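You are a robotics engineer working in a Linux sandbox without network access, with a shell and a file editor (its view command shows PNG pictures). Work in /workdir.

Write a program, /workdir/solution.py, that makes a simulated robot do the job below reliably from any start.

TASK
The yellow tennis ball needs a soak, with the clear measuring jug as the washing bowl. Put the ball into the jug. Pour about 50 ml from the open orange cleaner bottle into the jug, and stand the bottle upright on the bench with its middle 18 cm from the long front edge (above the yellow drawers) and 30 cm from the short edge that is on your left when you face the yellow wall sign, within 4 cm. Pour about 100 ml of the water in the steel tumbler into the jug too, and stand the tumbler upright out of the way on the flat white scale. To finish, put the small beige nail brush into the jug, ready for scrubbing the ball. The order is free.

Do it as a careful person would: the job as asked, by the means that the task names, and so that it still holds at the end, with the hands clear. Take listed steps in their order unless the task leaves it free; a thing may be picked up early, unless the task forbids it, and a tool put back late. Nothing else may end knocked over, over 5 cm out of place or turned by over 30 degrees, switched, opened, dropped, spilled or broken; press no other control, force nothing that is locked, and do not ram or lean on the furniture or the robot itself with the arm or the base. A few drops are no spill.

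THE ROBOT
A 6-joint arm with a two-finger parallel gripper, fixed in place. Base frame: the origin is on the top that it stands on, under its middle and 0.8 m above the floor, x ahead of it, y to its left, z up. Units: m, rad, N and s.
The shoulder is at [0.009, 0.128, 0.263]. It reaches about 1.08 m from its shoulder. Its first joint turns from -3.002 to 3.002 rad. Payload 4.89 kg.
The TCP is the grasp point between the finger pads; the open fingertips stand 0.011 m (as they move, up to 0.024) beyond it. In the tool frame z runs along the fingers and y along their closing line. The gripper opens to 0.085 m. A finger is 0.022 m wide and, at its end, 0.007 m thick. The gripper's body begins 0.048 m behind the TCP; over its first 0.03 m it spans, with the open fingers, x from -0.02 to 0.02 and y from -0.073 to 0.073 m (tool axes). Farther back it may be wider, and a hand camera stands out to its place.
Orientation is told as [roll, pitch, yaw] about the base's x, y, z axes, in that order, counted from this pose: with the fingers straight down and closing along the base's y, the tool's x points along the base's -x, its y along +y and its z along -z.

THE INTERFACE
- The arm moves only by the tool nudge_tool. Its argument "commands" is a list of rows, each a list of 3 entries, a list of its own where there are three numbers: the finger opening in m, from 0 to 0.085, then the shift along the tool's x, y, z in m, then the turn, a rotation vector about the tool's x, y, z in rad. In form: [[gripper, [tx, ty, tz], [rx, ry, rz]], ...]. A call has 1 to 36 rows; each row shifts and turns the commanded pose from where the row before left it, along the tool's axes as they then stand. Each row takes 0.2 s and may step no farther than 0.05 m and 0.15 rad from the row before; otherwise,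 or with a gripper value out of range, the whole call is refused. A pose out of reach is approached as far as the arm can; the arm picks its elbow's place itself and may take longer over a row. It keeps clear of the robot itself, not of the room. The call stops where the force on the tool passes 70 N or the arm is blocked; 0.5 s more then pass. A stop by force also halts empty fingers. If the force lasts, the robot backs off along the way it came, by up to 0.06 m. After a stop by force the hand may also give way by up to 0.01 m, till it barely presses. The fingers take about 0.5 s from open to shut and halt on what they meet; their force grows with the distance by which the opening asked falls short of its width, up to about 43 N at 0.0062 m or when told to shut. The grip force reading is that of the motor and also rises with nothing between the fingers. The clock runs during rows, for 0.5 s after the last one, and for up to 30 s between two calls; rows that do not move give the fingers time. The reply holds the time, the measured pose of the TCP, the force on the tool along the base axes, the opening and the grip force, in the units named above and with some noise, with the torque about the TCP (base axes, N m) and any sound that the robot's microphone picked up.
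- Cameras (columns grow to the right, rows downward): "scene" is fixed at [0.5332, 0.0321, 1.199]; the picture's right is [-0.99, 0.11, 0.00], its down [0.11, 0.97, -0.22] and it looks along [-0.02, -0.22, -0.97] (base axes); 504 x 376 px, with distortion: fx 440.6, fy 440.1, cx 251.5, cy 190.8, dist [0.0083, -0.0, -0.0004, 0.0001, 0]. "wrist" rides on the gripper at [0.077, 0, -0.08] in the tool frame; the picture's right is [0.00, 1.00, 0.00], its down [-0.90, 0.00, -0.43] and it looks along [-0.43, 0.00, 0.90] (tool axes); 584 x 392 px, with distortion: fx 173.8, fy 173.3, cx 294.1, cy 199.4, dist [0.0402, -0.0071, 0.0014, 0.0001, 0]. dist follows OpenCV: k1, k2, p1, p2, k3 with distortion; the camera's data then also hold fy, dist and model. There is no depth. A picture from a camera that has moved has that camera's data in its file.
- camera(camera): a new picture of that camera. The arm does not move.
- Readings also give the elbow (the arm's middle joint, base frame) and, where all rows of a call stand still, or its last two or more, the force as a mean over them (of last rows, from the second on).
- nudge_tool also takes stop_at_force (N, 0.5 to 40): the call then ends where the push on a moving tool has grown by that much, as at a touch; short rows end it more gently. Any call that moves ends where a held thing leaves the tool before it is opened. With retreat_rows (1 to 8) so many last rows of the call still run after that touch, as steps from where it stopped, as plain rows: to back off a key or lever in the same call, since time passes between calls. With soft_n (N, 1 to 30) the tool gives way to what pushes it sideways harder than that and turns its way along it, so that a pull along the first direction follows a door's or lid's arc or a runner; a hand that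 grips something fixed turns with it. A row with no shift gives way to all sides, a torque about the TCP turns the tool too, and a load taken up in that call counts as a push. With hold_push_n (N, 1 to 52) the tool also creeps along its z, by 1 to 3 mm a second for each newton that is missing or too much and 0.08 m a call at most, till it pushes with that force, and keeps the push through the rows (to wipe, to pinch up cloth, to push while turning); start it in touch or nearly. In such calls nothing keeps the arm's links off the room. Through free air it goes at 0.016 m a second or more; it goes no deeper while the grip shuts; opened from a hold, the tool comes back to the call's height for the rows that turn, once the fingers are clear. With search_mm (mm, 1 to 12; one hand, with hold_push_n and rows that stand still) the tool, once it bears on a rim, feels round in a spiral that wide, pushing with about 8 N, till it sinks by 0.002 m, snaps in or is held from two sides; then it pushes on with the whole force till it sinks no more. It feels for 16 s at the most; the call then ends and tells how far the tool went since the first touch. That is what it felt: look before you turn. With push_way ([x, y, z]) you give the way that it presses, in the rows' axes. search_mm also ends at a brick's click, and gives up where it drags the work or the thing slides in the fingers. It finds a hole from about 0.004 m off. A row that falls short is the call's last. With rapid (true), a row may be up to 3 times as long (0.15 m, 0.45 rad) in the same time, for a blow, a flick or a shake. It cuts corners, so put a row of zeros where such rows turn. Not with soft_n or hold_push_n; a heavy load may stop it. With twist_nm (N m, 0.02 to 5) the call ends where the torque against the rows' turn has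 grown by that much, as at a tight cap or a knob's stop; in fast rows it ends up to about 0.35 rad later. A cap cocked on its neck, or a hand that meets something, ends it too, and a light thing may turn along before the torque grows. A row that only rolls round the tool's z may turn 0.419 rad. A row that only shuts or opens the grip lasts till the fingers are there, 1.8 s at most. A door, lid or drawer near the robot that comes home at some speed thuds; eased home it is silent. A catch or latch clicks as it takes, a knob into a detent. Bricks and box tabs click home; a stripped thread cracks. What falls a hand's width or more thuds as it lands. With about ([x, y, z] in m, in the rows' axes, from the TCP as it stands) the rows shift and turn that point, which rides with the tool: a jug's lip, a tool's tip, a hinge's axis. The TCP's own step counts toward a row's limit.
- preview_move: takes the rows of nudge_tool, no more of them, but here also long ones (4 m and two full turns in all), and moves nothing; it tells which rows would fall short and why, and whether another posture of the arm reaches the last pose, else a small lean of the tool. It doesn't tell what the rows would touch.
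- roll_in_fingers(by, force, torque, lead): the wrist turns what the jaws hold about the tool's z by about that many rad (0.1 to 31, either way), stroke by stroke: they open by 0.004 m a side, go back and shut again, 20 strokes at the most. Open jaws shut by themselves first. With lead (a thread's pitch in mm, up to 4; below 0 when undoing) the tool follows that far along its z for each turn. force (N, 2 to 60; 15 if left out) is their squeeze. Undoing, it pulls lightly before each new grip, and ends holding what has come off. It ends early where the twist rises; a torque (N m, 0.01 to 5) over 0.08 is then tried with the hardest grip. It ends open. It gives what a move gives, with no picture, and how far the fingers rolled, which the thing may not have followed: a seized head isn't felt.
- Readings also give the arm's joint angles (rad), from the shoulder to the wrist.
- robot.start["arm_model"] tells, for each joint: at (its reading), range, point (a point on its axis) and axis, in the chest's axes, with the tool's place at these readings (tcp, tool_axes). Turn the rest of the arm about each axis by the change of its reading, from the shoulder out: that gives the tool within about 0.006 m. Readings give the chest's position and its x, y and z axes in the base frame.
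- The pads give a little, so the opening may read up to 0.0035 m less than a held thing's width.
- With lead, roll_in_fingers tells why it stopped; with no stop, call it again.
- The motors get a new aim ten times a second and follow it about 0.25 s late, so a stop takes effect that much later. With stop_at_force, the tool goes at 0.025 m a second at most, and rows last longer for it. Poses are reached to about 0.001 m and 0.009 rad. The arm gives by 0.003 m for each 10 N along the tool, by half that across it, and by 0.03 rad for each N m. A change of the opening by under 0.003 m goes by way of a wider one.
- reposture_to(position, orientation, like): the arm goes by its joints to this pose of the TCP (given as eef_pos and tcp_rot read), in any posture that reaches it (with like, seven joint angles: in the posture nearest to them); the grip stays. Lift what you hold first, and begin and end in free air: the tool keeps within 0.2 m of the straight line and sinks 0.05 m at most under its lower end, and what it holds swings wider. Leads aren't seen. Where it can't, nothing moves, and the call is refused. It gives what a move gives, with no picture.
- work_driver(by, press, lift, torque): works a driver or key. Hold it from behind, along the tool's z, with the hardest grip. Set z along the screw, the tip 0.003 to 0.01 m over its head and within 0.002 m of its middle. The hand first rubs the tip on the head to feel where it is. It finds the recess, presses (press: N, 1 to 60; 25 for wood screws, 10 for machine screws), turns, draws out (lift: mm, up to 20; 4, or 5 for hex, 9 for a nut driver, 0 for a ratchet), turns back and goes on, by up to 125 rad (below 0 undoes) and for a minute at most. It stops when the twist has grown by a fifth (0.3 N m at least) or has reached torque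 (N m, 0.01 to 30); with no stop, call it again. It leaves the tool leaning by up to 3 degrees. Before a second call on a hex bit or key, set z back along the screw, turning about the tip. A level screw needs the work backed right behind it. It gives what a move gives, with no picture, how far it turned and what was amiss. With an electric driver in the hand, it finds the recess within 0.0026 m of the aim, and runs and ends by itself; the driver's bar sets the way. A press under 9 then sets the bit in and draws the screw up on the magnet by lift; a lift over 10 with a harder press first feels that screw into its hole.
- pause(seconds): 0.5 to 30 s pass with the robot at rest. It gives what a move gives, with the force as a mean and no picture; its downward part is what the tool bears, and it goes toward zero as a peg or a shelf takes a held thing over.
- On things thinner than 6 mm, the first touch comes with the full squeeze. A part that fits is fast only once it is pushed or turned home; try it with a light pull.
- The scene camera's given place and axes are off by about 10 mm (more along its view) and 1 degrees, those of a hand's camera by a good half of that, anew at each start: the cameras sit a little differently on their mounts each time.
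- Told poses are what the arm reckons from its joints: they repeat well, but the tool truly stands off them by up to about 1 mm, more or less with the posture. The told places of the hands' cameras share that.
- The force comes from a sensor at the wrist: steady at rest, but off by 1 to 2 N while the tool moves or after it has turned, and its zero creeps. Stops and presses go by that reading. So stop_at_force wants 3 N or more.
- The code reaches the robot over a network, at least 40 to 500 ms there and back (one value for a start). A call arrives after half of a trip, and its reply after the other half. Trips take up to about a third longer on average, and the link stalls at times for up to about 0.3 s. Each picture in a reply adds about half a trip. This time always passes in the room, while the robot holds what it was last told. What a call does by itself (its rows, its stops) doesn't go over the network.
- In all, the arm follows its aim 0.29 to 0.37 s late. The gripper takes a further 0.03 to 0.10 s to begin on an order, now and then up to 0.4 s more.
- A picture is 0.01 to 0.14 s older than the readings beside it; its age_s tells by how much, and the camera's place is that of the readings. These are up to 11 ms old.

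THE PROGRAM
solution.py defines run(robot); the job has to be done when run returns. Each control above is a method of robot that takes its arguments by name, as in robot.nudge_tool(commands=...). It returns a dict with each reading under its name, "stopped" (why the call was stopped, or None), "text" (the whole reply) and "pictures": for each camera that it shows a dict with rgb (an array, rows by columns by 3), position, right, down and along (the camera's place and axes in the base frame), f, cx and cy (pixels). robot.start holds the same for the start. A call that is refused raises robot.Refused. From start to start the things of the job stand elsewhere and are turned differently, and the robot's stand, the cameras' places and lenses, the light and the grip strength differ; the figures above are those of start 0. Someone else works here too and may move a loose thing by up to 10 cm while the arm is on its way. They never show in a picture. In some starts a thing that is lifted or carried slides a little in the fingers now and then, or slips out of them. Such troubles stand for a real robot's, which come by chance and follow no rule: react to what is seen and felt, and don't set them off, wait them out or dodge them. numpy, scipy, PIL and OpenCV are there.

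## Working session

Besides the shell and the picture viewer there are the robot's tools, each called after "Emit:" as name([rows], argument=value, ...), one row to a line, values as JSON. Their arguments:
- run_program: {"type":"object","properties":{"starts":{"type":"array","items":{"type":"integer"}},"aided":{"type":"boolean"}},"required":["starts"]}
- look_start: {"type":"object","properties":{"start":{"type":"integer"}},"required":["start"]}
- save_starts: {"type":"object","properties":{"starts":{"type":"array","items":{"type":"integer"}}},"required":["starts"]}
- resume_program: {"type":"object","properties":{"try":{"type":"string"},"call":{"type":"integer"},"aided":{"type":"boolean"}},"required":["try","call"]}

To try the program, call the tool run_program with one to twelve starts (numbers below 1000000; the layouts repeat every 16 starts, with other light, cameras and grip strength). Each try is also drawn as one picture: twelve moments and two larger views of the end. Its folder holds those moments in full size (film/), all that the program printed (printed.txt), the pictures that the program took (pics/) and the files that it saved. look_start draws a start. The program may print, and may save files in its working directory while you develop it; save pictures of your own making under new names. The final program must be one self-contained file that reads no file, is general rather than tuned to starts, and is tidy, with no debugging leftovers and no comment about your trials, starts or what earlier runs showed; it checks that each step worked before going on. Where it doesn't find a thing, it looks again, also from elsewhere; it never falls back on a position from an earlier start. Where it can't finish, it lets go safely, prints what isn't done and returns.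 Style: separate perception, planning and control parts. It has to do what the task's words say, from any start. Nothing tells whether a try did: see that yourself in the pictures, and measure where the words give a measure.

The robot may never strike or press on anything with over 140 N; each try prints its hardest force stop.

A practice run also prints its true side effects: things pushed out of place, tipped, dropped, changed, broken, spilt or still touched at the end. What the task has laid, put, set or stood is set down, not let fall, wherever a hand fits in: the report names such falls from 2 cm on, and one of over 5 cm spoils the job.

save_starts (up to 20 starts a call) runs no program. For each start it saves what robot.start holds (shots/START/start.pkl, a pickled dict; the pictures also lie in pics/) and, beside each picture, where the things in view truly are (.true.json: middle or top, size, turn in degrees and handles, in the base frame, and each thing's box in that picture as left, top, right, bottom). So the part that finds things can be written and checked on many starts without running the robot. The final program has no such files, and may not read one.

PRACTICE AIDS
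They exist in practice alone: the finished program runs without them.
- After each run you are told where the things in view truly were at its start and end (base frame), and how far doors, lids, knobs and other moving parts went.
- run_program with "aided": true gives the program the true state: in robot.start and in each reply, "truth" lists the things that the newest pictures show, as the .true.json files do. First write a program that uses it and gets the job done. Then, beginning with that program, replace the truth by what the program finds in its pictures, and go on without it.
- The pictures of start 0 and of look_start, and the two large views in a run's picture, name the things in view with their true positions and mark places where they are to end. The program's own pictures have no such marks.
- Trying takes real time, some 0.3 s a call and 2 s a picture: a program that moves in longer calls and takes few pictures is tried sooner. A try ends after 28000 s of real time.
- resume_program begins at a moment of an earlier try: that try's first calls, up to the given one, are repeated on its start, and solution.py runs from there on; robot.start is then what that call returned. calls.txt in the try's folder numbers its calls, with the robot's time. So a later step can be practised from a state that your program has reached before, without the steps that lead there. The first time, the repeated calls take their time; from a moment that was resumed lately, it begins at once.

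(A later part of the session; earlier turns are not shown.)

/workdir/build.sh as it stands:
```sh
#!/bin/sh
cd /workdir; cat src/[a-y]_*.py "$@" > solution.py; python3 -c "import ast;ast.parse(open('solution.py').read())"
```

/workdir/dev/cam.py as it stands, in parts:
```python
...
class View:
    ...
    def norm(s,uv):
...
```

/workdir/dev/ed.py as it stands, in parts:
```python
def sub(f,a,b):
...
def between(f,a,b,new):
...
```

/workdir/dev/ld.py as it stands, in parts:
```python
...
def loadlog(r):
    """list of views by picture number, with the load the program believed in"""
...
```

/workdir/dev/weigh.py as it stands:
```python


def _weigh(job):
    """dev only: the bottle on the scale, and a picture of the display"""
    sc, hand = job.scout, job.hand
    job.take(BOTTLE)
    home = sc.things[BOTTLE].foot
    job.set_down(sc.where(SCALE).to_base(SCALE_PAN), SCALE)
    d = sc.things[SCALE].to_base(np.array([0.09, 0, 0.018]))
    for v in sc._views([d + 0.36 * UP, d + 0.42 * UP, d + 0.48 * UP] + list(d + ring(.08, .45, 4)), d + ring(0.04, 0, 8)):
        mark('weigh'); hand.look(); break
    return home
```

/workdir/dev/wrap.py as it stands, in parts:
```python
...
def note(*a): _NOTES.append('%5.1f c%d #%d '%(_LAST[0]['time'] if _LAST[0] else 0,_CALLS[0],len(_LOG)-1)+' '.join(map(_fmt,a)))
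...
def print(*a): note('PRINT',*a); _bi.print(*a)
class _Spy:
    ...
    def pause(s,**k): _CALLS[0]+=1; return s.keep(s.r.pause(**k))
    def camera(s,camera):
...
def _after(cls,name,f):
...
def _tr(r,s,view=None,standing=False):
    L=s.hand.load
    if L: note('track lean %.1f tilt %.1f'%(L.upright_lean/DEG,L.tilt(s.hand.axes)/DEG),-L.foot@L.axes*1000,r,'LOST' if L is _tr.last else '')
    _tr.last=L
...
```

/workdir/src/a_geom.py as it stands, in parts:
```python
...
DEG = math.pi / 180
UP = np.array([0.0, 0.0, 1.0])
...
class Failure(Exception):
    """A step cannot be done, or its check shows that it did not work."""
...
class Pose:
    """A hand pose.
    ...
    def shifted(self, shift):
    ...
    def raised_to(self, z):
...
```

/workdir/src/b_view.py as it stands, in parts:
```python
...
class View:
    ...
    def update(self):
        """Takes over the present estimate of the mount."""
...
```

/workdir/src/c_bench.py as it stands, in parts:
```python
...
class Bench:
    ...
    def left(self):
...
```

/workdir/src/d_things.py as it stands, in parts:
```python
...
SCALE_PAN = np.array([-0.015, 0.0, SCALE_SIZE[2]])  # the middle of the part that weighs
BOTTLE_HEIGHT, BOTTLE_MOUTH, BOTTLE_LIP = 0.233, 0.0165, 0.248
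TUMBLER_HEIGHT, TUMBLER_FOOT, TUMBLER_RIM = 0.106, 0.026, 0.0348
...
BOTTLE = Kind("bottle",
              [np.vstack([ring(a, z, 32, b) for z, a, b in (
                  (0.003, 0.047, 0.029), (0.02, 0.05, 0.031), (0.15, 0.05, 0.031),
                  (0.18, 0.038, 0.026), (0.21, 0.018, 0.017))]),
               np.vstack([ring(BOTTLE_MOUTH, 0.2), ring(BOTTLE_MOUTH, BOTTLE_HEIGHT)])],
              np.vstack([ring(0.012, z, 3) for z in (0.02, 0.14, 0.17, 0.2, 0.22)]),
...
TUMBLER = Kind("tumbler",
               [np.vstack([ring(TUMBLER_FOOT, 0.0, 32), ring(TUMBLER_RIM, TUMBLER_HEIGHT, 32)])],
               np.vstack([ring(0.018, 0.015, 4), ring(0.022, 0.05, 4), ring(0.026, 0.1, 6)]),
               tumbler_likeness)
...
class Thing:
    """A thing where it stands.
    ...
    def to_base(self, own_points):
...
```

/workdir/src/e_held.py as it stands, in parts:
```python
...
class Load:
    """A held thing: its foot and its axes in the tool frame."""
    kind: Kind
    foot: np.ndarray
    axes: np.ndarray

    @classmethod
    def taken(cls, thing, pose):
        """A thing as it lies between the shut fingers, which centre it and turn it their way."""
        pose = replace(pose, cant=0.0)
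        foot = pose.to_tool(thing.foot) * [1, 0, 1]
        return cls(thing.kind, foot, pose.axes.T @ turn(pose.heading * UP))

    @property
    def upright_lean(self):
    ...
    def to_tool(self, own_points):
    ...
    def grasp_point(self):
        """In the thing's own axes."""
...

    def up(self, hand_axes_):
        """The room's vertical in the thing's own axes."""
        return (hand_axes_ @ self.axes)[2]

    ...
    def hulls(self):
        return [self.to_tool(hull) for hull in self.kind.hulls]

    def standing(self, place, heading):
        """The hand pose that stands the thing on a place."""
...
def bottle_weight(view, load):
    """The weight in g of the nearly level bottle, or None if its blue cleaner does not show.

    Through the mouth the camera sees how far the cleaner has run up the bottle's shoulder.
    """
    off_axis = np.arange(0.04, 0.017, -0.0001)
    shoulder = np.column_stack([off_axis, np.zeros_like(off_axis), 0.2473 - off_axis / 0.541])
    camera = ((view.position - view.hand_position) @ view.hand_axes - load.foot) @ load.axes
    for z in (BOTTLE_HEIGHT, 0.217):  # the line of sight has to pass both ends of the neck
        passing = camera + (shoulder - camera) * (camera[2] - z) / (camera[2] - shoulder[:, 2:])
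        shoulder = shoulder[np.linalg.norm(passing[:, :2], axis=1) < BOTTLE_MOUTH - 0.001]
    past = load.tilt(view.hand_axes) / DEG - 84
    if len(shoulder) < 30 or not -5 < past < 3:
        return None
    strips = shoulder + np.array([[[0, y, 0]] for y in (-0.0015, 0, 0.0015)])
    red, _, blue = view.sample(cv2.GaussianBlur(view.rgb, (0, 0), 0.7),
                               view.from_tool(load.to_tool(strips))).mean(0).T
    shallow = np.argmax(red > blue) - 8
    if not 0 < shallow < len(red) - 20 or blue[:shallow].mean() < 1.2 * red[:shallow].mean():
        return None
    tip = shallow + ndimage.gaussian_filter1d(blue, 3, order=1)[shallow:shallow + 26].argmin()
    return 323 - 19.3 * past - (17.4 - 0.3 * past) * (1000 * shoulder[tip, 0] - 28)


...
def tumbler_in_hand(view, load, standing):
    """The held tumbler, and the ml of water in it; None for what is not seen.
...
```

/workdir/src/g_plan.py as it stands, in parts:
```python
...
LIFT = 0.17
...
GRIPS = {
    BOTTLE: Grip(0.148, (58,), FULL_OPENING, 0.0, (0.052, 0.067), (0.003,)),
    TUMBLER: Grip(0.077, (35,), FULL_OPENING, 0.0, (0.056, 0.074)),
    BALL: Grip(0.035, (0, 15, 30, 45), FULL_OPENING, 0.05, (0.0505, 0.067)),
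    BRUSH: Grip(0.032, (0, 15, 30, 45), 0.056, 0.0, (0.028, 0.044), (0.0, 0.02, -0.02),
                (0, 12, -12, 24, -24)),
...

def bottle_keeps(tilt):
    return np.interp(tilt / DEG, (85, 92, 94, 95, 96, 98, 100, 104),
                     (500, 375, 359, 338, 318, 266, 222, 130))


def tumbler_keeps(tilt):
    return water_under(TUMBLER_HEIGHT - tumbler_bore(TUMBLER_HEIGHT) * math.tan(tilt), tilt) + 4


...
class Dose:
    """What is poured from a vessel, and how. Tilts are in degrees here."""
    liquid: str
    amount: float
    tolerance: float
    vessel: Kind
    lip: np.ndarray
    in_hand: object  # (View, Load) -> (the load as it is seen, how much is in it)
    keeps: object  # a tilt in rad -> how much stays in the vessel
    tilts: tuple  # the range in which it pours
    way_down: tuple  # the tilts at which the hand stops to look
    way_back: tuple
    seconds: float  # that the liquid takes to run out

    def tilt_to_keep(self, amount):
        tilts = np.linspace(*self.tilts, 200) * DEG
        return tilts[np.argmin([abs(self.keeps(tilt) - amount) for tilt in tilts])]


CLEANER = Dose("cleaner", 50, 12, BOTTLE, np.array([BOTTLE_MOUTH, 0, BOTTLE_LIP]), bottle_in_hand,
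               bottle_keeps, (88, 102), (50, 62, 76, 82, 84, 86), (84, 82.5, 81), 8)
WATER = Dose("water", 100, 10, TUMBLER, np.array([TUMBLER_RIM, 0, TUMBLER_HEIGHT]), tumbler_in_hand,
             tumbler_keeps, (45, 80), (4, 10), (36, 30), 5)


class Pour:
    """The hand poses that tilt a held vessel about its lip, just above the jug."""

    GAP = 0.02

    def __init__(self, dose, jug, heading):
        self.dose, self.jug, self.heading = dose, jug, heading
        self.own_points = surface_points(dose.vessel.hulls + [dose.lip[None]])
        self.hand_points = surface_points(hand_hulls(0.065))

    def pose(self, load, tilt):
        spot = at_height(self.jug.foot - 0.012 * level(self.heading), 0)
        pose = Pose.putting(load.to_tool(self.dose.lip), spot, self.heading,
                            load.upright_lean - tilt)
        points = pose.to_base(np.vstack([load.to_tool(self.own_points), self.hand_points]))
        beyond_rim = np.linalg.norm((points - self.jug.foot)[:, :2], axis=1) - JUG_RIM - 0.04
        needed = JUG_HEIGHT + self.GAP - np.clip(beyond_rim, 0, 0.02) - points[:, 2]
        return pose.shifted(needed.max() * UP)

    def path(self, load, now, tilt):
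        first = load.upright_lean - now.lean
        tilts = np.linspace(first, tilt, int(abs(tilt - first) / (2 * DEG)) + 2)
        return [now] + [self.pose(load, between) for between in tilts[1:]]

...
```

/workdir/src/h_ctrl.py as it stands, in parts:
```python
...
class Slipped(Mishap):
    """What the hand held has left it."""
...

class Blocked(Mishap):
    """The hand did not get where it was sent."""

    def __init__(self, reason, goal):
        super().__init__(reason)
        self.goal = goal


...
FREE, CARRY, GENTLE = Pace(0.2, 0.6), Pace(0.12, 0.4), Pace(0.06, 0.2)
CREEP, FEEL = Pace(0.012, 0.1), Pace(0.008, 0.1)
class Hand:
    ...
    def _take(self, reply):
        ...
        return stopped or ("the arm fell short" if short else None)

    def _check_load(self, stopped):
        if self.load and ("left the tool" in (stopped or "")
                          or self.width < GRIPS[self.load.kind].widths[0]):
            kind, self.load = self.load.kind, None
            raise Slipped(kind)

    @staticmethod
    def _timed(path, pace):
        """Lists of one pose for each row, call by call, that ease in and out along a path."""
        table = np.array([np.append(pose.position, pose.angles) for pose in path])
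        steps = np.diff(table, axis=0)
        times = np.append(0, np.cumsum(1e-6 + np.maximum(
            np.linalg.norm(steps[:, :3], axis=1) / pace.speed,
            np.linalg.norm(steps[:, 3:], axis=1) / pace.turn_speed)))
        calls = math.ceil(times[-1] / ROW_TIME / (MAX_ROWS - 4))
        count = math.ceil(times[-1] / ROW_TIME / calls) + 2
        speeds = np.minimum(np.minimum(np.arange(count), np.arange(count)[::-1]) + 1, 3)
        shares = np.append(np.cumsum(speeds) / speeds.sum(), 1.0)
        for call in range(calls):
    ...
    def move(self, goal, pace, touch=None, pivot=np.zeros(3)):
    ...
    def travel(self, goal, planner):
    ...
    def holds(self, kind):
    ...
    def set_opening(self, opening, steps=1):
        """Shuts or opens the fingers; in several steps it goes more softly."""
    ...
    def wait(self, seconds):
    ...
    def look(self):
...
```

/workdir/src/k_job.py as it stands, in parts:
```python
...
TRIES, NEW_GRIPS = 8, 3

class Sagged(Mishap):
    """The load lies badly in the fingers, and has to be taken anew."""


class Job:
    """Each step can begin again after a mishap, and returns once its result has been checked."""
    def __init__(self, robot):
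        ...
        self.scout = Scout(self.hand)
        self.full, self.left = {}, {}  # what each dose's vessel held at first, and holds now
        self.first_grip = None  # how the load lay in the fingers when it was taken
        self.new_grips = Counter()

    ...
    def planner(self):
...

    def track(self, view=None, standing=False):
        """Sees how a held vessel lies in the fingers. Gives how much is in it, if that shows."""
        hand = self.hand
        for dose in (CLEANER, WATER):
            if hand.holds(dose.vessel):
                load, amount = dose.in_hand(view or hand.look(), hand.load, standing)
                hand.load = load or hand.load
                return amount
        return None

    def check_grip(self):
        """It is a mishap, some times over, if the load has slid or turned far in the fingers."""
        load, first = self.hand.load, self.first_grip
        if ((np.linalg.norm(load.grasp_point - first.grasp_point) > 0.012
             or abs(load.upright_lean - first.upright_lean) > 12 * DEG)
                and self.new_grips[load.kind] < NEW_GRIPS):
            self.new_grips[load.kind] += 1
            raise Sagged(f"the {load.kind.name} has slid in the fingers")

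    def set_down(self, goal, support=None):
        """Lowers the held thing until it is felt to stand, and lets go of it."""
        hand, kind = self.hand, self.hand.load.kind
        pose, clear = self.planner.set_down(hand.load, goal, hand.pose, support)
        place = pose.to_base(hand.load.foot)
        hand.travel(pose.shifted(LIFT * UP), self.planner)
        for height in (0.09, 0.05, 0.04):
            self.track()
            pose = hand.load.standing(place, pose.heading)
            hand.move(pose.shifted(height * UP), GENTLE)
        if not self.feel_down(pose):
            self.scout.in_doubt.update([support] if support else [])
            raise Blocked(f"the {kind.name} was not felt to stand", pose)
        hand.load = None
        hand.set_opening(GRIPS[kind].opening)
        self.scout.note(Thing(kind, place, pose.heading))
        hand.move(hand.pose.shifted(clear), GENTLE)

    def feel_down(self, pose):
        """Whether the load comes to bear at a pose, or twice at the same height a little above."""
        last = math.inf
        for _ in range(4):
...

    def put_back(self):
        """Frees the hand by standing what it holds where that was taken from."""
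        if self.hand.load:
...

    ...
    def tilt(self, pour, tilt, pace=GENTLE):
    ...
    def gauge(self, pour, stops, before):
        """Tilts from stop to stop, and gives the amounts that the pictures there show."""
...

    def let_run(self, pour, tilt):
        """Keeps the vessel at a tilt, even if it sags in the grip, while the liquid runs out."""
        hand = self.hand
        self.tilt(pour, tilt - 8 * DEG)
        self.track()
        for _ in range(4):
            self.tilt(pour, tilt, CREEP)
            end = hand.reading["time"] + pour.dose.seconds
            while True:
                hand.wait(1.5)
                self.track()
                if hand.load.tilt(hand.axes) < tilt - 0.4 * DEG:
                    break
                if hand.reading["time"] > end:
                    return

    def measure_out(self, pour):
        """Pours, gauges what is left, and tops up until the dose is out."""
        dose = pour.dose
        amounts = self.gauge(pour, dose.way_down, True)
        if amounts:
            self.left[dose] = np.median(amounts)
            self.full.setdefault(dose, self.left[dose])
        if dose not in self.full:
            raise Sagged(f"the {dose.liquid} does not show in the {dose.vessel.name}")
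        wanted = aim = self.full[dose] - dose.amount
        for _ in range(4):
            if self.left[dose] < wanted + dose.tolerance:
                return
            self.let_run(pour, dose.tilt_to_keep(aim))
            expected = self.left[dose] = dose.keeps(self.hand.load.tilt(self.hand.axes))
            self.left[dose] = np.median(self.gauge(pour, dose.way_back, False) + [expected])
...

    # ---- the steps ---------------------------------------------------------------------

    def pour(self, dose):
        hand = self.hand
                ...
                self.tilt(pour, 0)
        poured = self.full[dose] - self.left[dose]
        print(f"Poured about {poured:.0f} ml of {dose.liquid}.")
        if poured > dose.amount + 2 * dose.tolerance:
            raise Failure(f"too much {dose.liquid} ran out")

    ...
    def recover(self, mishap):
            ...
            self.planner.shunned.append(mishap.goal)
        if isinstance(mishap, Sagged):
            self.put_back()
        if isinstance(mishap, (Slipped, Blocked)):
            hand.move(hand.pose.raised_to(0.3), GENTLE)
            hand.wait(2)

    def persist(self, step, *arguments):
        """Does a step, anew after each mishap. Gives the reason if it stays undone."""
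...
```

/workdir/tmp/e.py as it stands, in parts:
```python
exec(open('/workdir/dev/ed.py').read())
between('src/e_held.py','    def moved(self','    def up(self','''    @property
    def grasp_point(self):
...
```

```bash
cd /workdir && cp -r src tmp/src_bak_0715 && cat > /tmp/e1.py <<'E'
exec(open('/workdir/dev/ed.py').read())
# Load.slack
sub('src/e_held.py','''    """A held thing: its foot and its axes in the tool frame."""
    kind: Kind
    foot: np.ndarray
    axes: np.ndarray
''','''    """A held thing: its foot and its axes in the tool frame."""
    kind: Kind
    foot: np.ndarray
    axes: np.ndarray
    slack: float = 0.0  # how much farther down it may have slid unseen
''')
sub('src/e_held.py','''    def up(self, hand_axes_):''','''    def out_of_sight(self):
        """At worst it now hangs by its very top."""
        top = np.vstack(self.kind.hulls)[:, 2].max()
        return replace(self, slack=max(top - self.grasp_point[2], 0) + 0.01)

    def up(self, hand_axes_):''')
sub('src/e_held.py','''        return [self.to_tool(hull) for hull in self.kind.hulls]''',
'''        return [self.to_tool(hull - drop * UP) for hull in self.kind.hulls
                for drop in {0.0, self.slack}]''')
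sub('src/e_held.py','''    for z in (BOTTLE_HEIGHT, 0.217):  # the line''','''    for z in (BOTTLE_HEIGHT, BOTTLE_NECK):  # the line''')
sub('src/e_held.py','''    if len(shoulder) < 30 or not -5 < past < 3:
''','''    slant = math.atan2(-camera[0], camera[2] - BOTTLE_NECK)
    if len(shoulder) < 30 or not -5 < past < 3 or slant < 28 * DEG:
''')
sub('src/d_things.py','''BOTTLE_HEIGHT, BOTTLE_MOUTH, BOTTLE_LIP = 0.233, 0.0165, 0.248''','''BOTTLE_NECK, BOTTLE_HEIGHT, BOTTLE_LIP, BOTTLE_MOUTH = 0.217, 0.233, 0.248, 0.0165''')
# control
sub('src/h_ctrl.py','''class Blocked(Mishap):''','''class Sagged(Mishap):
    """The load lies badly in the fingers, and has to be taken anew."""


class Blocked(Mishap):''')
between('src/h_ctrl.py','    def _check_load(','    @staticmethod','''    def _check_load(self, stopped):
        """Tells by the fingers' opening whether the load is still where they took it."""
        if not self.load:
            return
        if "left the tool" in (stopped or ""):
            self._take(self.robot.pause(seconds=1))
        kind, grip = self.load.kind, GRIPS[self.load.kind]
        if self.width < min(grip.widths[0], grip.squeeze + 0.005):
            self.load = None
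            raise Slipped(kind)
        if self.barely_holds() and not self.load.slack:
            self.load = self.load.out_of_sight()
            raise Sagged(f"the {kind.name} hangs by its end")

    def barely_holds(self):
        return self.width < GRIPS[self.load.kind].widths[0]

''')
sub('src/k_job.py','''class Sagged(Mishap):
    """The load lies badly in the fingers, and has to be taken anew."""


''','')
sub('src/k_job.py','''        self.full, self.left = {}, {}  # what each dose's vessel held at first, and holds now
''','''        self.accounts = {dose: Account(dose) for dose in (CLEANER, WATER)}
''')
between('src/k_job.py','    def track(','    def put_back','''    def track(self, view=None, standing=False):
        """Sees how a held vessel lies in the fingers. Gives how much is in it, if that shows."""
        hand = self.hand
        for dose in (CLEANER, WATER):
            if hand.holds(dose.vessel) and not hand.barely_holds():
                load, amount = dose.in_hand(view or hand.look(), hand.load, standing)
                hand.load = load or hand.load.out_of_sight()
                return amount
        return None

    def ask_new_grip(self, reason):
        """Has the load taken anew, unless that has been done often enough."""
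        kind = self.hand.load.kind
        if self.new_grips[kind] < NEW_GRIPS or self.hand.barely_holds():
            self.new_grips[kind] += 1
            raise Sagged(reason)

    def check_grip(self):
        load, first = self.hand.load, self.first_grip
        if (load.slack or np.linalg.norm(load.grasp_point - first.grasp_point) > 0.012
                or abs(load.upright_lean - first.upright_lean) > 12 * DEG):
            self.ask_new_grip(f"the {load.kind.name} has slid in the fingers")

    def set_down(self, goal, support=None):
        """Lowers the held thing until it is felt to stand, and lets go of it."""
        hand, kind = self.hand, self.hand.load.kind
        pose, clear = self.planner.set_down(hand.load, goal, hand.pose, support)
        place = pose.to_base(hand.load.foot)
        hand.travel(pose.shifted(LIFT * UP), self.planner)
        for height in (0.09, 0.05, 0.04):
            self.track()
            pose = hand.load.standing(place, pose.heading)
            hand.move(pose.shifted((height + hand.load.slack) * UP), GENTLE)
        if self.feel_down(pose) > 0.04 + hand.load.slack:
            self.scout.in_doubt.update([support] if support else [])
            raise Blocked(f"the {kind.name} was not felt to stand", pose)
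        hand.load = None
        hand.set_opening(GRIPS[kind].opening)
        self.scout.note(Thing(kind, place, pose.heading))
        hand.move(hand.pose.shifted(clear), GENTLE)

    def feel_down(self, pose):
        """How far above a pose the load comes to bear twice in a row; endless if it does not."""
        last = math.inf
        for _ in range(6):
            if not self.hand.move(pose.shifted(-0.03 * UP), FEEL, touch=3.5):
                break
            above = self.hand.position[2] - pose.position[2]
            if abs(above - last) < 0.004:
                return above
            last = above
        return math.inf

''')
between('src/k_job.py','    def let_run(','    # ---- the steps','''    def let_run(self, pour, tilt):
        """Keeps the vessel at a tilt, even if it sags in the grip, while the liquid runs out."""
        hand = self.hand
        self.tilt(pour, tilt - 8 * DEG)
        self.track()
        self.check_grip()
        for _ in range(4):
            self.tilt(pour, tilt, CREEP)
            for seconds in pour.dose.waits:
                hand.wait(seconds)
                self.track()
                if hand.load.tilt(hand.axes) < tilt - 0.4 * DEG:
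                    break
            else:
                return

    def measure_out(self, pour):
        """Pours, gauges what is left, and tops up until the dose is out."""
        hand, dose, account = self.hand, pour.dose, self.accounts[pour.dose]
        amounts = self.gauge(pour, dose.way_down, True)
        if not amounts:
            self.ask_new_grip(f"the {dose.liquid} does not show in the {dose.vessel.name}")
        account.enter(amounts)
        while account.poured < dose.amount - dose.tolerance:
            self.let_run(pour, account.next_tilt())
            account.ran_at(hand.load.tilt(hand.axes))
            self.tilt(pour, dose.way_back[0] * DEG)
            hand.wait(3)  # for the last trickle to end
            account.enter(self.gauge(pour, dose.way_back, False))

''')
sub('src/k_job.py','''        poured = self.full[dose] - self.left[dose]
        print(f"Poured about {poured:.0f} ml of {dose.liquid}.")
        if poured > dose.amount + 2 * dose.tolerance:''','''        poured = self.accounts[dose].poured
        print(f"Poured about {poured:.0f} ml of {dose.liquid}.")
        if poured > dose.amount + 3 * dose.tolerance:''')
sub('src/k_job.py','''        if isinstance(mishap, Sagged):
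            self.put_back()
        if isinstance(mishap, (Slipped, Blocked)):
            hand.move(hand.pose.raised_to(0.3), GENTLE)
            hand.wait(2)
''','''        if isinstance(mishap, (Slipped, Blocked, Sagged)):
            hand.move(hand.pose.raised_to(0.3), GENTLE)
            hand.wait(2)
        if isinstance(mishap, Sagged):
            self.put_back()
''')
between('src/g_plan.py','def bottle_keeps','def tumbler_keeps','''def bottle_keeps(tilt):
    return np.interp(tilt / DEG, (90, 98, 104), (460, 260, 130))


''')
between('src/g_plan.py','    keeps: object','class Pour:','''    keeps: object  # a tilt in rad -> how much stays in the vessel
    usual_fill: float
    reserve: float  # the first go stays this much short, since there is no taking back
    tilts: tuple  # the range in which it pours
    way_down: tuple  # the tilts at which the hand stops to look
    way_back: tuple
    waits: tuple  # in s, between the pictures while the liquid runs out


CLEANER = Dose("cleaner", 50, 7, BOTTLE, np.array([BOTTLE_MOUTH, 0, BOTTLE_LIP]), bottle_in_hand,
               bottle_keeps, 386, 12, (90, 102), (50, 62, 76, 82, 84, 86), (84, 82.5, 81),
               (1.5, 2, 3, 4, 6, 8))
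WATER = Dose("water", 100, 10, TUMBLER, np.array([TUMBLER_RIM, 0, TUMBLER_HEIGHT]), tumbler_in_hand,
             tumbler_keeps, 155, 0, (45, 80), (4, 10), (36, 30), (1.5, 1.5, 2))


class Account:
    """Keeps count of what has run out of a vessel, and tells how far to tilt it for the rest."""

    GOES = 6

    def __init__(self, dose):
        self.dose = dose
        self.full = self.left = dose.usual_fill
        self.goes = 0
        self.expected = None  # what should be left after the last go, if that came to its end
        self.surplus = 0.0  # how much more than expected stays in the vessel

    @property
    def poured(self):
        return self.full - self.left

    def enter(self, amounts):
        """Takes over the amounts that some pictures show, if there are any."""
        if not amounts:
            return
        if self.expected is None:
            self.left = np.median(amounts)
        else:
            self.left = np.median(amounts + [self.left])
            self.surplus = self.left - self.expected
        if not self.goes:
            self.full = self.left

    def next_tilt(self):
        dose = self.dose
        if self.goes == self.GOES:
            raise Failure(f"too little {dose.liquid} runs out")
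        aim = self.full - dose.amount - self.surplus + dose.reserve * (1 / 4 if self.goes else 1)
        self.goes += 1
        self.expected = None
        tilts = np.linspace(*dose.tilts, 200) * DEG
        return tilts[np.argmin([abs(dose.keeps(tilt) - aim) for tilt in tilts])]

    def ran_at(self, tilt):
        self.expected = self.dose.keeps(tilt)
        self.left = min(self.left, self.expected + self.surplus)


''')
E
python3 /tmp/e1.py; grep -n "BOTTLE_MOUTH\b" src/d_things.py | head -3; cat >> dev/wrap.py <<'E'
_after(Account,'enter',lambda r,s,a:note('ACCOUNT',s.dose.liquid,np.array(a),'full',s.full,'left',s.left,'exp',s.expected,'surplus',s.surplus,'poured',s.poured))
_after(Job,'feel_down',lambda r,s,p:note('felt',r*1000))
E
sed -i "s/r,'LOST' if L is _tr.last else '')/r,'LOST' if L.slack else '')/" dev/wrap.py
cat > dev/xw.py <<'E'


_pour0 = Job.pour
def _pour(self, dose):
    _pour0(self, dose)
    if dose is CLEANER:
        self.persist(_weigh, self)
Job.pour = _pour
E
./build.sh; awk 'length>100' src/*.py
cat > dev/t_tum2.py <<'E'
exec(open('/workdir/dev/ld.py').read())
L0=Load.taken(Thing(TUMBLER,np.array([0,0,0.])),Pose(np.array([0,0,.077]),0,35*DEG))
for r in sys.argv[1:]:
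    V,b=loadlog(r); L=None; o=[]; t0=time.time(); n=0
    for k,v in enumerate(V):
        if not(v.load and v.load.kind is TUMBLER): L=None; continue
        t=v.truth.get('steel tumbler')
        M,x=tumbler_in_hand(v,L or L0,False); L=M or L or L0; n+=1
        e=(L.to_tool(.053*UP)-(np.array(t['centre'])-v.hand_position)@v.hand_axes)*1000
        o.append('%.1f/%d e%.0f %s%s'%(L.tilt(v.hand_axes)/DEG,t['tilt'],np.linalg.norm(e),'-' if x is None else '%.0f'%x,'' if M else '!'))
    print(r,'|'.join(o),'%.2fs'%((time.time()-t0)/max(n,1)),flush=True)
E
python3 dev/t_tum2.py 022_start{10,12,13,15,3,6,8} 019_start{13,2,5}
```

```text
11:BOTTLE_NECK, BOTTLE_HEIGHT, BOTTLE_LIP, BOTTLE_MOUTH = 0.217, 0.233, 0.248, 0.0165
86:               np.vstack([ring(BOTTLE_MOUTH, 0.2), ring(BOTTLE_MOUTH, BOTTLE_HEIGHT)])],
022_start10 0.4/0 e1 156|5.1/4 e1 152|10.1/9 e1 155|70.5/69 e2 -|70.5/69 e2 -|35.3/35 e2 59|29.8/30 e2 60|0.9/0 e1 49|23.2/23 e2 62|0.7/0 e3 64|0.3/0 e2 63 0.18s
022_start12  0.00s
022_start13 0.8/0 e1 156|4.5/4 e1 157|10.3/10 e1 157|69.6/69 e7 -|69.6/69 e6 -|69.6/69 e5 -|37.4/36 e4 67|29.6/29 e2 65|1.3/1 e1 64|9.9/10 e2 63|1.5/1 e1 64|0.9/0 e1 63 0.23s
022_start15 3.9/8 e4 165|6.8/10 e3 160|11.4/13 e3 157|5.8/8 e3 155|5.3/8 e4 162|2.5/0 e4 149|1.8/4 e3 150|8.8/11 e3 154|1.6/2 e2 154|2.9/4 e4 149|7.9/5 e9 176|19.3/10 e11 168|25.2/16 e11 -|15.3/6 e6 164|13.9/6 e5 162|9.2/6 e2 158|15.7/13 e5 163|23.4/19 e5 161|11.6/9 e2 159|27.4/28 e4 164|28.6/28 e2 154|28.7/28 e3 153|29.1/28 e2 155|29.2/28 e1 155|29.0/28 e1 158|9.6/9 e1 149|15.3/15 e1 158|4.4/5 e1 149|27.2/28 e1 156|1.2/5 e2 155|1.5/6 e4 152 0.33s
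022_start3 1.1/1 e1 156|4.2/3 e2 155|9.9/9 e2 154|70.3/69 e1 -|70.3/69 e1 -|70.3/69 e1 -|34.4/34 e1 65|30.4/30 e1 62|3.4/1 e4 115|23.7/23 e1 62|23.3/23 e1 62|22.1/22 e1 62|22.7/23 e2 62|22.0/23 e2 62|21.9/23 e2 62|9.4/10 e1 63|1.3/1 e2 62|0.7/1 e2 62 0.25s
022_start6 1.5/1 e2 160|4.9/4 e2 157|10.2/10 e2 156|70.0/70 e7 -|70.0/70 e12 -|70.0/70 e9 -|38.5/36 e7 62|30.1/29 e2 57|0.7/1 e2 58|10.1/10 e2 55|1.0/1 e2 58|0.4/1 e1 58 0.30s
022_start8 1.0/1 e2 161|5.2/4 e2 161|10.4/10 e1 155|70.1/69 e1 -|70.1/69 e1 -|36.9/36 e1 62|30.4/30 e1 63|0.2/1 e2 -|10.5/10 e2 65|0.7/1 e1 65|0.7/1 e1 64 0.29s
019_start13 1.2/1 e1 156|10.5/10 e0 157|21.6/20 e1 158|70.8/70 e4 -|70.8/70 e7 -|70.8/70 e7 -|38.1/36 e6 58|30.6/30 e1 56|0.9/0 e2 56|0.9/0 e2 56|23.5/23 e1 55|23.4/24 e1 54|21.3/23 e5 50|1.2/0 e2 54|1.0/0 e2 54|0.8/1 e1 55 0.29s
019_start2 0.4/1 e1 155|10.1/10 e0 156|20.2/20 e0 156|70.0/70 e1 -|70.0/70 e1 -|70.0/70 e1 -|36.4/36 e14 -|31.6/30 e11 72|2.2/2 e1 59|2.4/2 e1 59|22.9/23 e1 61|22.8/23 e1 60|21.9/22 e2 62|2.5/2 e1 60|2.5/2 e1 60|4.2/4 e1 59 0.39s
019_start5 0.7/1 e3 157|10.4/9 e3 156|20.5/19 e2 156|70.0/68 e4 -|70.0/68 e4 -|35.6/35 e2 67|29.2/29 e2 65|4.7/5 e1 67|4.8/5 e1 67|22.1/21 e2 67|22.3/22 e1 65|21.0/22 e1 64|6.0/6 e0 65|6.0/6 e0 65|22.2/22 e1 68|21.9/22 e1 66|20.8/21 e1 65|5.9/6 e1 65|5.9/6 e1 65|4.8/5 e0 65 0.27s
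```

```bash
cd /workdir && ./build.sh dev/weigh.py dev/xw.py dev/wrap.py
```

```text
(no output)
```

Emit:
run_program(starts=[13,12,20,23,27,30], aided=true)

```text
start 13: the program ran to its end; ended at 545 s after 286 calls; force stops 0; side effects: none; picture: runs/027_start13/film.png
truly, at the start (base frame, m): tennis ball middle [0.6, 0.064, 0.033], turned 138.0 degrees; measuring jug middle [0.755, -0.046, 0.073], turned -93.0 degrees; cleaner bottle middle [0.6, -0.08, 0.124], turned 90.0 degrees; cleaning bench top top [0.58, -0.24, 0.0], turned 90.0 degrees; steel tumbler middle [0.298, -0.11, 0.053], turned -107.0 degrees; kitchen scale pan top [0.4, -0.518, 0.018], turned -180.0 degrees; nail brush middle [0.43, 0.078, 0.017], turned 47.0 degrees
truly, at the end (base frame, m): tennis ball middle [0.754, -0.032, 0.037], turned 138.0 degrees; measuring jug middle [0.755, -0.046, 0.073], turned -93.0 degrees; cleaner bottle middle [0.402, -0.513, 0.142], turned 65.0 degrees; cleaning bench top top [0.58, -0.24, 0.0], turned 90.0 degrees; steel tumbler middle [0.308, -0.09, 0.053], turned -96.0 degrees; kitchen scale pan top [0.4, -0.518, 0.018], turned -180.0 degrees; nail brush middle [0.753, -0.032, 0.087], turned 0.0 degrees; short two and a half kilo dumbbell middle [0.28, -0.26, 0.059], turned -180.0 degrees; short five kilo dumbbell middle [0.52, -0.26, 0.073], turned -180.0 degrees
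truly, parts that move: kitchen scale tare button slides from 0 (shut) to 2 (open) mm: -0 at the start, -0 to -0 on the way, -0 at the end; bench wipes pack lid turns from 0 (shut) to 150 (open) degrees: -0 at the start, -0 to -0 on the way, -0 at the end; spray bottle trigger turns from 0 (shut) to 20 (open) degrees: -0 at the start, -0 to -0 on the way, -0 at the end; dial turns from 0 (shut) to 355 (open) degrees: 0 at the start, 0 to 0 on the way, 0 at the end
Poured about 48 ml of cleaner.
Poured about 97 ml of water.
Trying again, since the brush slipped out of the fingers.
Trying again, since the brush slipped out of the fingers.
Not done: stand the bottle, since there is no room to take the bottle.
Not done: stand the tumbler, since there is no room to stand the tumbler.

start 12: the program ran to its end; ended at 546 s after 268 calls; force stops 0; side effects: none; picture: runs/027_start12/film.png
truly, at the start (base frame, m): tennis ball middle [0.581, 0.077, 0.033], turned 50.0 degrees; measuring jug middle [0.77, -0.035, 0.073], turned 90.0 degrees; cleaner bottle middle [0.6, -0.08, 0.124], turned 90.0 degrees; cleaning bench top top [0.58, -0.24, 0.0], turned 90.0 degrees; steel tumbler middle [0.406, -0.015, 0.053], turned -149.0 degrees; kitchen scale pan top [0.4, -0.518, 0.018], turned -180.0 degrees; nail brush middle [0.513, -0.047, 0.017], turned -77.0 degrees; spray bottle trigger middle [0.72, -0.483, 0.225], turned to -0.0 degrees (shut 0.0, open 20.0); short five kilo dumbbell middle [0.52, -0.26, 0.073], turned -180.0 degrees; kitchen scale tare button middle [0.345, -0.414, 0.019], slid to -0.0 (shut 0.0, open 0.002); short two and a half kilo dumbbell middle [0.28, -0.26, 0.059], turned -180.0 degrees; kitchen scale middle [0.4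, -0.5, 0.009], turned -180.0 degrees; surface spray bottle middle [0.72, -0.52, 0.135], turned -90.0 degrees
truly, at the end (base frame, m): tennis ball middle [0.774, -0.05, 0.037], turned 49.0 degrees; measuring jug middle [0.77, -0.035, 0.073], turned 90.0 degrees; cleaner bottle middle [0.977, -0.04, 0.124], turned -122.0 degrees; cleaning bench top top [0.58, -0.24, 0.0], turned 90.0 degrees; steel tumbler middle [0.401, -0.514, 0.071], turned 11.0 degrees; kitchen scale pan top [0.4, -0.518, 0.018], turned 180.0 degrees; nail brush middle [0.784, -0.048, 0.086], turned -81.0 degrees; kitchen scale tare button middle [0.345, -0.414, 0.019], slid to -0.0 (shut 0.0, open 0.002); kitchen scale middle [0.4, -0.5, 0.009], turned 180.0 degrees; short two and a half kilo dumbbell middle [0.28, -0.26, 0.059], turned -180.0 degrees; dial middle [0.08, -0.53, 0.048], turned to 0.0 degrees (shut 0.0, open 355.0); short five kilo dumbbell middle [0.52, -0.26, 0.073], turned -180.0 degrees; kitchen timer middle [0.08, -0.53, 0.017], turned -180.0 degrees
truly, parts that move: spray bottle trigger turns from 0 (shut) to 20 (open) degrees: -0 at the start, -0 to -0 on the way, -0 at the end; kitchen scale tare button slides from 0 (shut) to 2 (open) mm: -0 at the start, -0 to -0 on the way, -0 at the end; bench wipes pack lid turns from 0 (shut) to 150 (open) degrees: -0 at the start, -0 to -0 on the way, -0 at the end; dial turns from 0 (shut) to 355 (open) degrees: 0 at the start, 0 to 0 on the way, 0 at the end
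Poured about 47 ml of cleaner.
Poured about 92 ml of water.
Trying again, since the brush slipped out of the fingers.
The job is done.

start 20: the program ran to its end; ended at 498 s after 253 calls; force stops 0; side effects: none; picture: runs/027_start20/film.png
truly, at the start (base frame, m): tennis ball middle [0.591, 0.075, 0.033], turned 47.0 degrees; measuring jug middle [0.77, -0.035, 0.073], turned 90.0 degrees; cleaner bottle middle [0.593, -0.068, 0.124], turned 17.0 degrees; cleaning bench top top [0.58, -0.24, 0.0], turned 90.0 degrees; steel tumbler middle [0.476, -0.078, 0.053], turned 102.0 degrees; kitchen scale pan top [0.4, -0.518, 0.018], turned -180.0 degrees; nail brush middle [0.269, 0.066, 0.017], turned -52.0 degrees
truly, at the end (base frame, m): tennis ball middle [0.762, -0.05, 0.037], turned 48.0 degrees; measuring jug middle [0.77, -0.035, 0.073], turned 90.0 degrees; cleaner bottle middle [0.977, -0.042, 0.124], turned -122.0 degrees; cleaning bench top top [0.58, -0.24, 0.0], turned 90.0 degrees; steel tumbler middle [0.398, -0.516, 0.071], turned 74.0 degrees; kitchen scale pan top [0.4, -0.518, 0.018], turned 180.0 degrees; nail brush middle [0.779, -0.044, 0.084], turned -60.0 degrees; spray bottle trigger middle [0.72, -0.483, 0.225], turned to -0.0 degrees (shut 0.0, open 20.0); kitchen scale tare button middle [0.345, -0.414, 0.019], slid to -0.0 (shut 0.0, open 0.002); short five kilo dumbbell middle [0.52, -0.26, 0.073], turned -180.0 degrees; kitchen scale middle [0.4, -0.5, 0.009], turned 180.0 degrees; short two and a half kilo dumbbell middle [0.28, -0.26, 0.059], turned -180.0 degrees; surface spray bottle middle [0.72, -0.52, 0.135], turned -90.0 degrees
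truly, parts that move: kitchen scale tare button slides from 0 (shut) to 2 (open) mm: -0 at the start, -0 to -0 on the way, -0 at the end; bench wipes pack lid turns from 0 (shut) to 150 (open) degrees: -0 at the start, -0 to -0 on the way, -0 at the end; dial turns from 0 (shut) to 355 (open) degrees: 0 at the start, 0 to 0 on the way, 0 at the end; spray bottle trigger turns from 0 (shut) to 20 (open) degrees: -0 at the start, -0 to -0 on the way, -0 at the end; middle bench drawer slides from 0 (shut) to 360 (open) mm: 0 at the start, 0 to 0 on the way, 0 at the end; left bench drawer slides from 0 (shut) to 360 (open) mm: 0 at the start, 0 to 0 on the way, 0 at the end; right bench drawer slides from 0 (shut) to 360 (open) mm: 0 at the start, 0 to 0 on the way, 0 at the end
Poured about 45 ml of cleaner.
Poured about 98 ml of water.
The job is done.

start 23: the program ran to its end; ended at 605 s after 300 calls; force stops 0; side effects: none; picture: runs/027_start23/film.png
truly, at the start (base frame, m): tennis ball middle [0.618, 0.057, 0.033], turned 105.0 degrees; measuring jug middle [0.776, -0.036, 0.073], turned -76.0 degrees; cleaner bottle middle [0.584, -0.083, 0.124], turned -177.0 degrees; cleaning bench top top [0.58, -0.24, 0.0], turned 90.0 degrees; steel tumbler middle [0.33, -0.041, 0.053], turned -42.0 degrees; kitchen scale pan top [0.4, -0.518, 0.018], turned -180.0 degrees; nail brush middle [0.474, -0.046, 0.017], turned 125.0 degrees; spray bottle trigger middle [0.72, -0.483, 0.225], turned to -0.0 degrees (shut 0.0, open 20.0); kitchen scale tare button middle [0.345, -0.414, 0.019], slid to -0.0 (shut 0.0, open 0.002); kitchen scale middle [0.4, -0.5, 0.009], turned -180.0 degrees
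truly, at the end (base frame, m): tennis ball middle [0.772, -0.021, 0.037], turned 105.0 degrees; measuring jug middle [0.776, -0.036, 0.073], turned -76.0 degrees; cleaner bottle middle [0.977, -0.044, 0.124], turned 59.0 degrees; cleaning bench top top [0.58, -0.24, 0.0], turned 90.0 degrees; steel tumbler middle [0.402, -0.514, 0.071], turned 89.0 degrees; kitchen scale pan top [0.4, -0.518, 0.018], turned -180.0 degrees; nail brush middle [0.773, -0.021, 0.087], turned 80.0 degrees; kitchen scale tare button middle [0.345, -0.414, 0.019], slid to -0.0 (shut 0.0, open 0.002); kitchen scale middle [0.4, -0.5, 0.009], turned -180.0 degrees; short two and a half kilo dumbbell middle [0.28, -0.26, 0.059], turned -180.0 degrees; dial middle [0.08, -0.53, 0.048], turned to 0.0 degrees (shut 0.0, open 355.0); short five kilo dumbbell middle [0.52, -0.26, 0.073], turned -180.0 degrees; kitchen timer middle [0.08, -0.53, 0.017], turned -180.0 degrees
truly, parts that move: spray bottle trigger turns from 0 (shut) to 20 (open) degrees: -0 at the start, -0 to -0 on the way, -0 at the end; kitchen scale tare button slides from 0 (shut) to 2 (open) mm: -0 at the start, -0 to -0 on the way, -0 at the end; dial turns from 0 (shut) to 355 (open) degrees: 0 at the start, 0 to 0 on the way, 0 at the end; middle bench drawer slides from 0 (shut) to 360 (open) mm: 0 at the start, 0 to 0 on the way, 0 at the end; left bench drawer slides from 0 (shut) to 360 (open) mm: 0 at the start, 0 to 0 on the way, 0 at the end; bench wipes pack lid turns from 0 (shut) to 150 (open) degrees: -0 at the start, -0 to -0 on the way, -0 at the end; right bench drawer slides from 0 (shut) to 360 (open) mm: 0 at the start, 0 to 0 on the way, 0 at the end
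Poured about 49 ml of cleaner.
Poured about 94 ml of water.
Trying again, since the jug does not show where it was.
The job is done.

start 27: the program ran to its end; ended at 562 s after 261 calls; force stops 0; side effects: none; picture: runs/027_start27/film.png
truly, at the start (base frame, m): tennis ball middle [0.782, 0.11, 0.033], turned 16.0 degrees; measuring jug middle [0.771, -0.055, 0.073], turned 32.0 degrees; cleaner bottle middle [0.585, -0.08, 0.124], turned 104.0 degrees; cleaning bench top top [0.58, -0.24, 0.0], turned 90.0 degrees; steel tumbler middle [0.375, 0.047, 0.053], turned 173.0 degrees; kitchen scale pan top [0.4, -0.518, 0.018], turned -180.0 degrees; nail brush middle [0.601, 0.063, 0.017], turned 174.0 degrees; short five kilo dumbbell middle [0.52, -0.26, 0.073], turned -180.0 degrees; drawn wet wipe middle [0.743, -0.226, 0.013], its own corners [[0.76, -0.233, 0.0], [0.733, -0.197, 0.001], [0.758, -0.276, 0.002], [0.797, -0.239, 0.0]], 19% lying open
truly, at the end (base frame, m): tennis ball middle [0.755, -0.063, 0.037], turned 15.0 degrees; measuring jug middle [0.771, -0.055, 0.073], turned 32.0 degrees; cleaner bottle middle [0.975, -0.041, 0.124], turned 59.0 degrees; cleaning bench top top [0.58, -0.24, 0.0], turned 90.0 degrees; steel tumbler middle [0.403, -0.514, 0.071], turned -47.0 degrees; kitchen scale pan top [0.4, -0.518, 0.018], turned -180.0 degrees; nail brush middle [0.757, -0.06, 0.087], turned 171.0 degrees; kitchen scale tare button middle [0.345, -0.414, 0.019], slid to -0.0 (shut 0.0, open 0.002); kitchen scale middle [0.4, -0.5, 0.009], turned -180.0 degrees; short two and a half kilo dumbbell middle [0.28, -0.26, 0.059], turned -180.0 degrees; dial middle [0.08, -0.53, 0.048], turned to 0.0 degrees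 (shut 0.0, open 355.0); short five kilo dumbbell middle [0.52, -0.26, 0.073], turned -180.0 degrees; kitchen timer middle [0.08, -0.53, 0.017], turned -180.0 degrees
truly, parts that move: kitchen scale tare button slides from 0 (shut) to 2 (open) mm: -0 at the start, -0 to -0 on the way, -0 at the end; dial turns from 0 (shut) to 355 (open) degrees: 0 at the start, 0 to 0 on the way, 0 at the end; bench wipes pack lid turns from 0 (shut) to 150 (open) degrees: -0 at the start, -0 to -0 on the way, -0 at the end; spray bottle trigger turns from 0 (shut) to 20 (open) degrees: -0 at the start, -0 to -0 on the way, -0 at the end
Poured about 46 ml of cleaner.
Poured about 99 ml of water.
The job is done.

start 30: the program ran to its end; ended at 495 s after 261 calls; force stops 0; side effects: none; picture: runs/027_start30/film.png
truly, at the start (base frame, m): tennis ball middle [0.599, -0.186, 0.033], turned -118.0 degrees; measuring jug middle [0.72, -0.035, 0.073], turned 90.0 degrees; cleaner bottle middle [0.55, -0.08, 0.124], turned 90.0 degrees; cleaning bench top top [0.53, -0.24, 0.0], turned 90.0 degrees; steel tumbler middle [0.424, -0.073, 0.053], turned -43.0 degrees; kitchen scale pan top [0.35, -0.518, 0.018], turned -180.0 degrees; nail brush middle [0.473, 0.036, 0.017], turned -135.0 degrees; short five kilo dumbbell middle [0.47, -0.26, 0.073], turned -180.0 degrees; spray bottle trigger middle [0.67, -0.483, 0.225], turned to -0.0 degrees (shut 0.0, open 20.0)
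truly, at the end (base frame, m): tennis ball middle [0.721, -0.05, 0.037], turned -108.0 degrees; measuring jug middle [0.72, -0.035, 0.073], turned 90.0 degrees; cleaner bottle middle [0.926, -0.039, 0.124], turned -111.0 degrees; cleaning bench top top [0.53, -0.24, 0.0], turned 90.0 degrees; steel tumbler middle [0.352, -0.514, 0.071], turned -43.0 degrees; kitchen scale pan top [0.35, -0.518, 0.018], turned -180.0 degrees; nail brush middle [0.724, -0.049, 0.087], turned -130.0 degrees; kitchen scale tare button middle [0.295, -0.414, 0.019], slid to -0.0 (shut 0.0, open 0.002); kitchen scale middle [0.35, -0.5, 0.009], turned -180.0 degrees; short two and a half kilo dumbbell middle [0.23, -0.26, 0.059], turned -180.0 degrees; dial middle [0.03, -0.53, 0.048], turned to 0.0 degrees (shut 0.0, open 355.0); short five kilo dumbbell middle [0.47, -0.26, 0.073], turned -180.0 degrees; kitchen timer middle [0.03, -0.53, 0.017], turned -180.0 degrees
truly, parts that move: spray bottle trigger turns from 0 (shut) to 20 (open) degrees: -0 at the start, -0 to -0 on the way, -0 at the end; kitchen scale tare button slides from 0 (shut) to 2 (open) mm: -0 at the start, -0 to -0 on the way, -0 at the end; dial turns from 0 (shut) to 355 (open) degrees: 0 at the start, 0 to 0 on the way, 0 at the end; middle bench drawer slides from 0 (shut) to 360 (open) mm: 0 at the start, 0 to 0 on the way, 0 at the end
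Poured about 51 ml of cleaner.
Poured about 98 ml of water.
The job is done.
```

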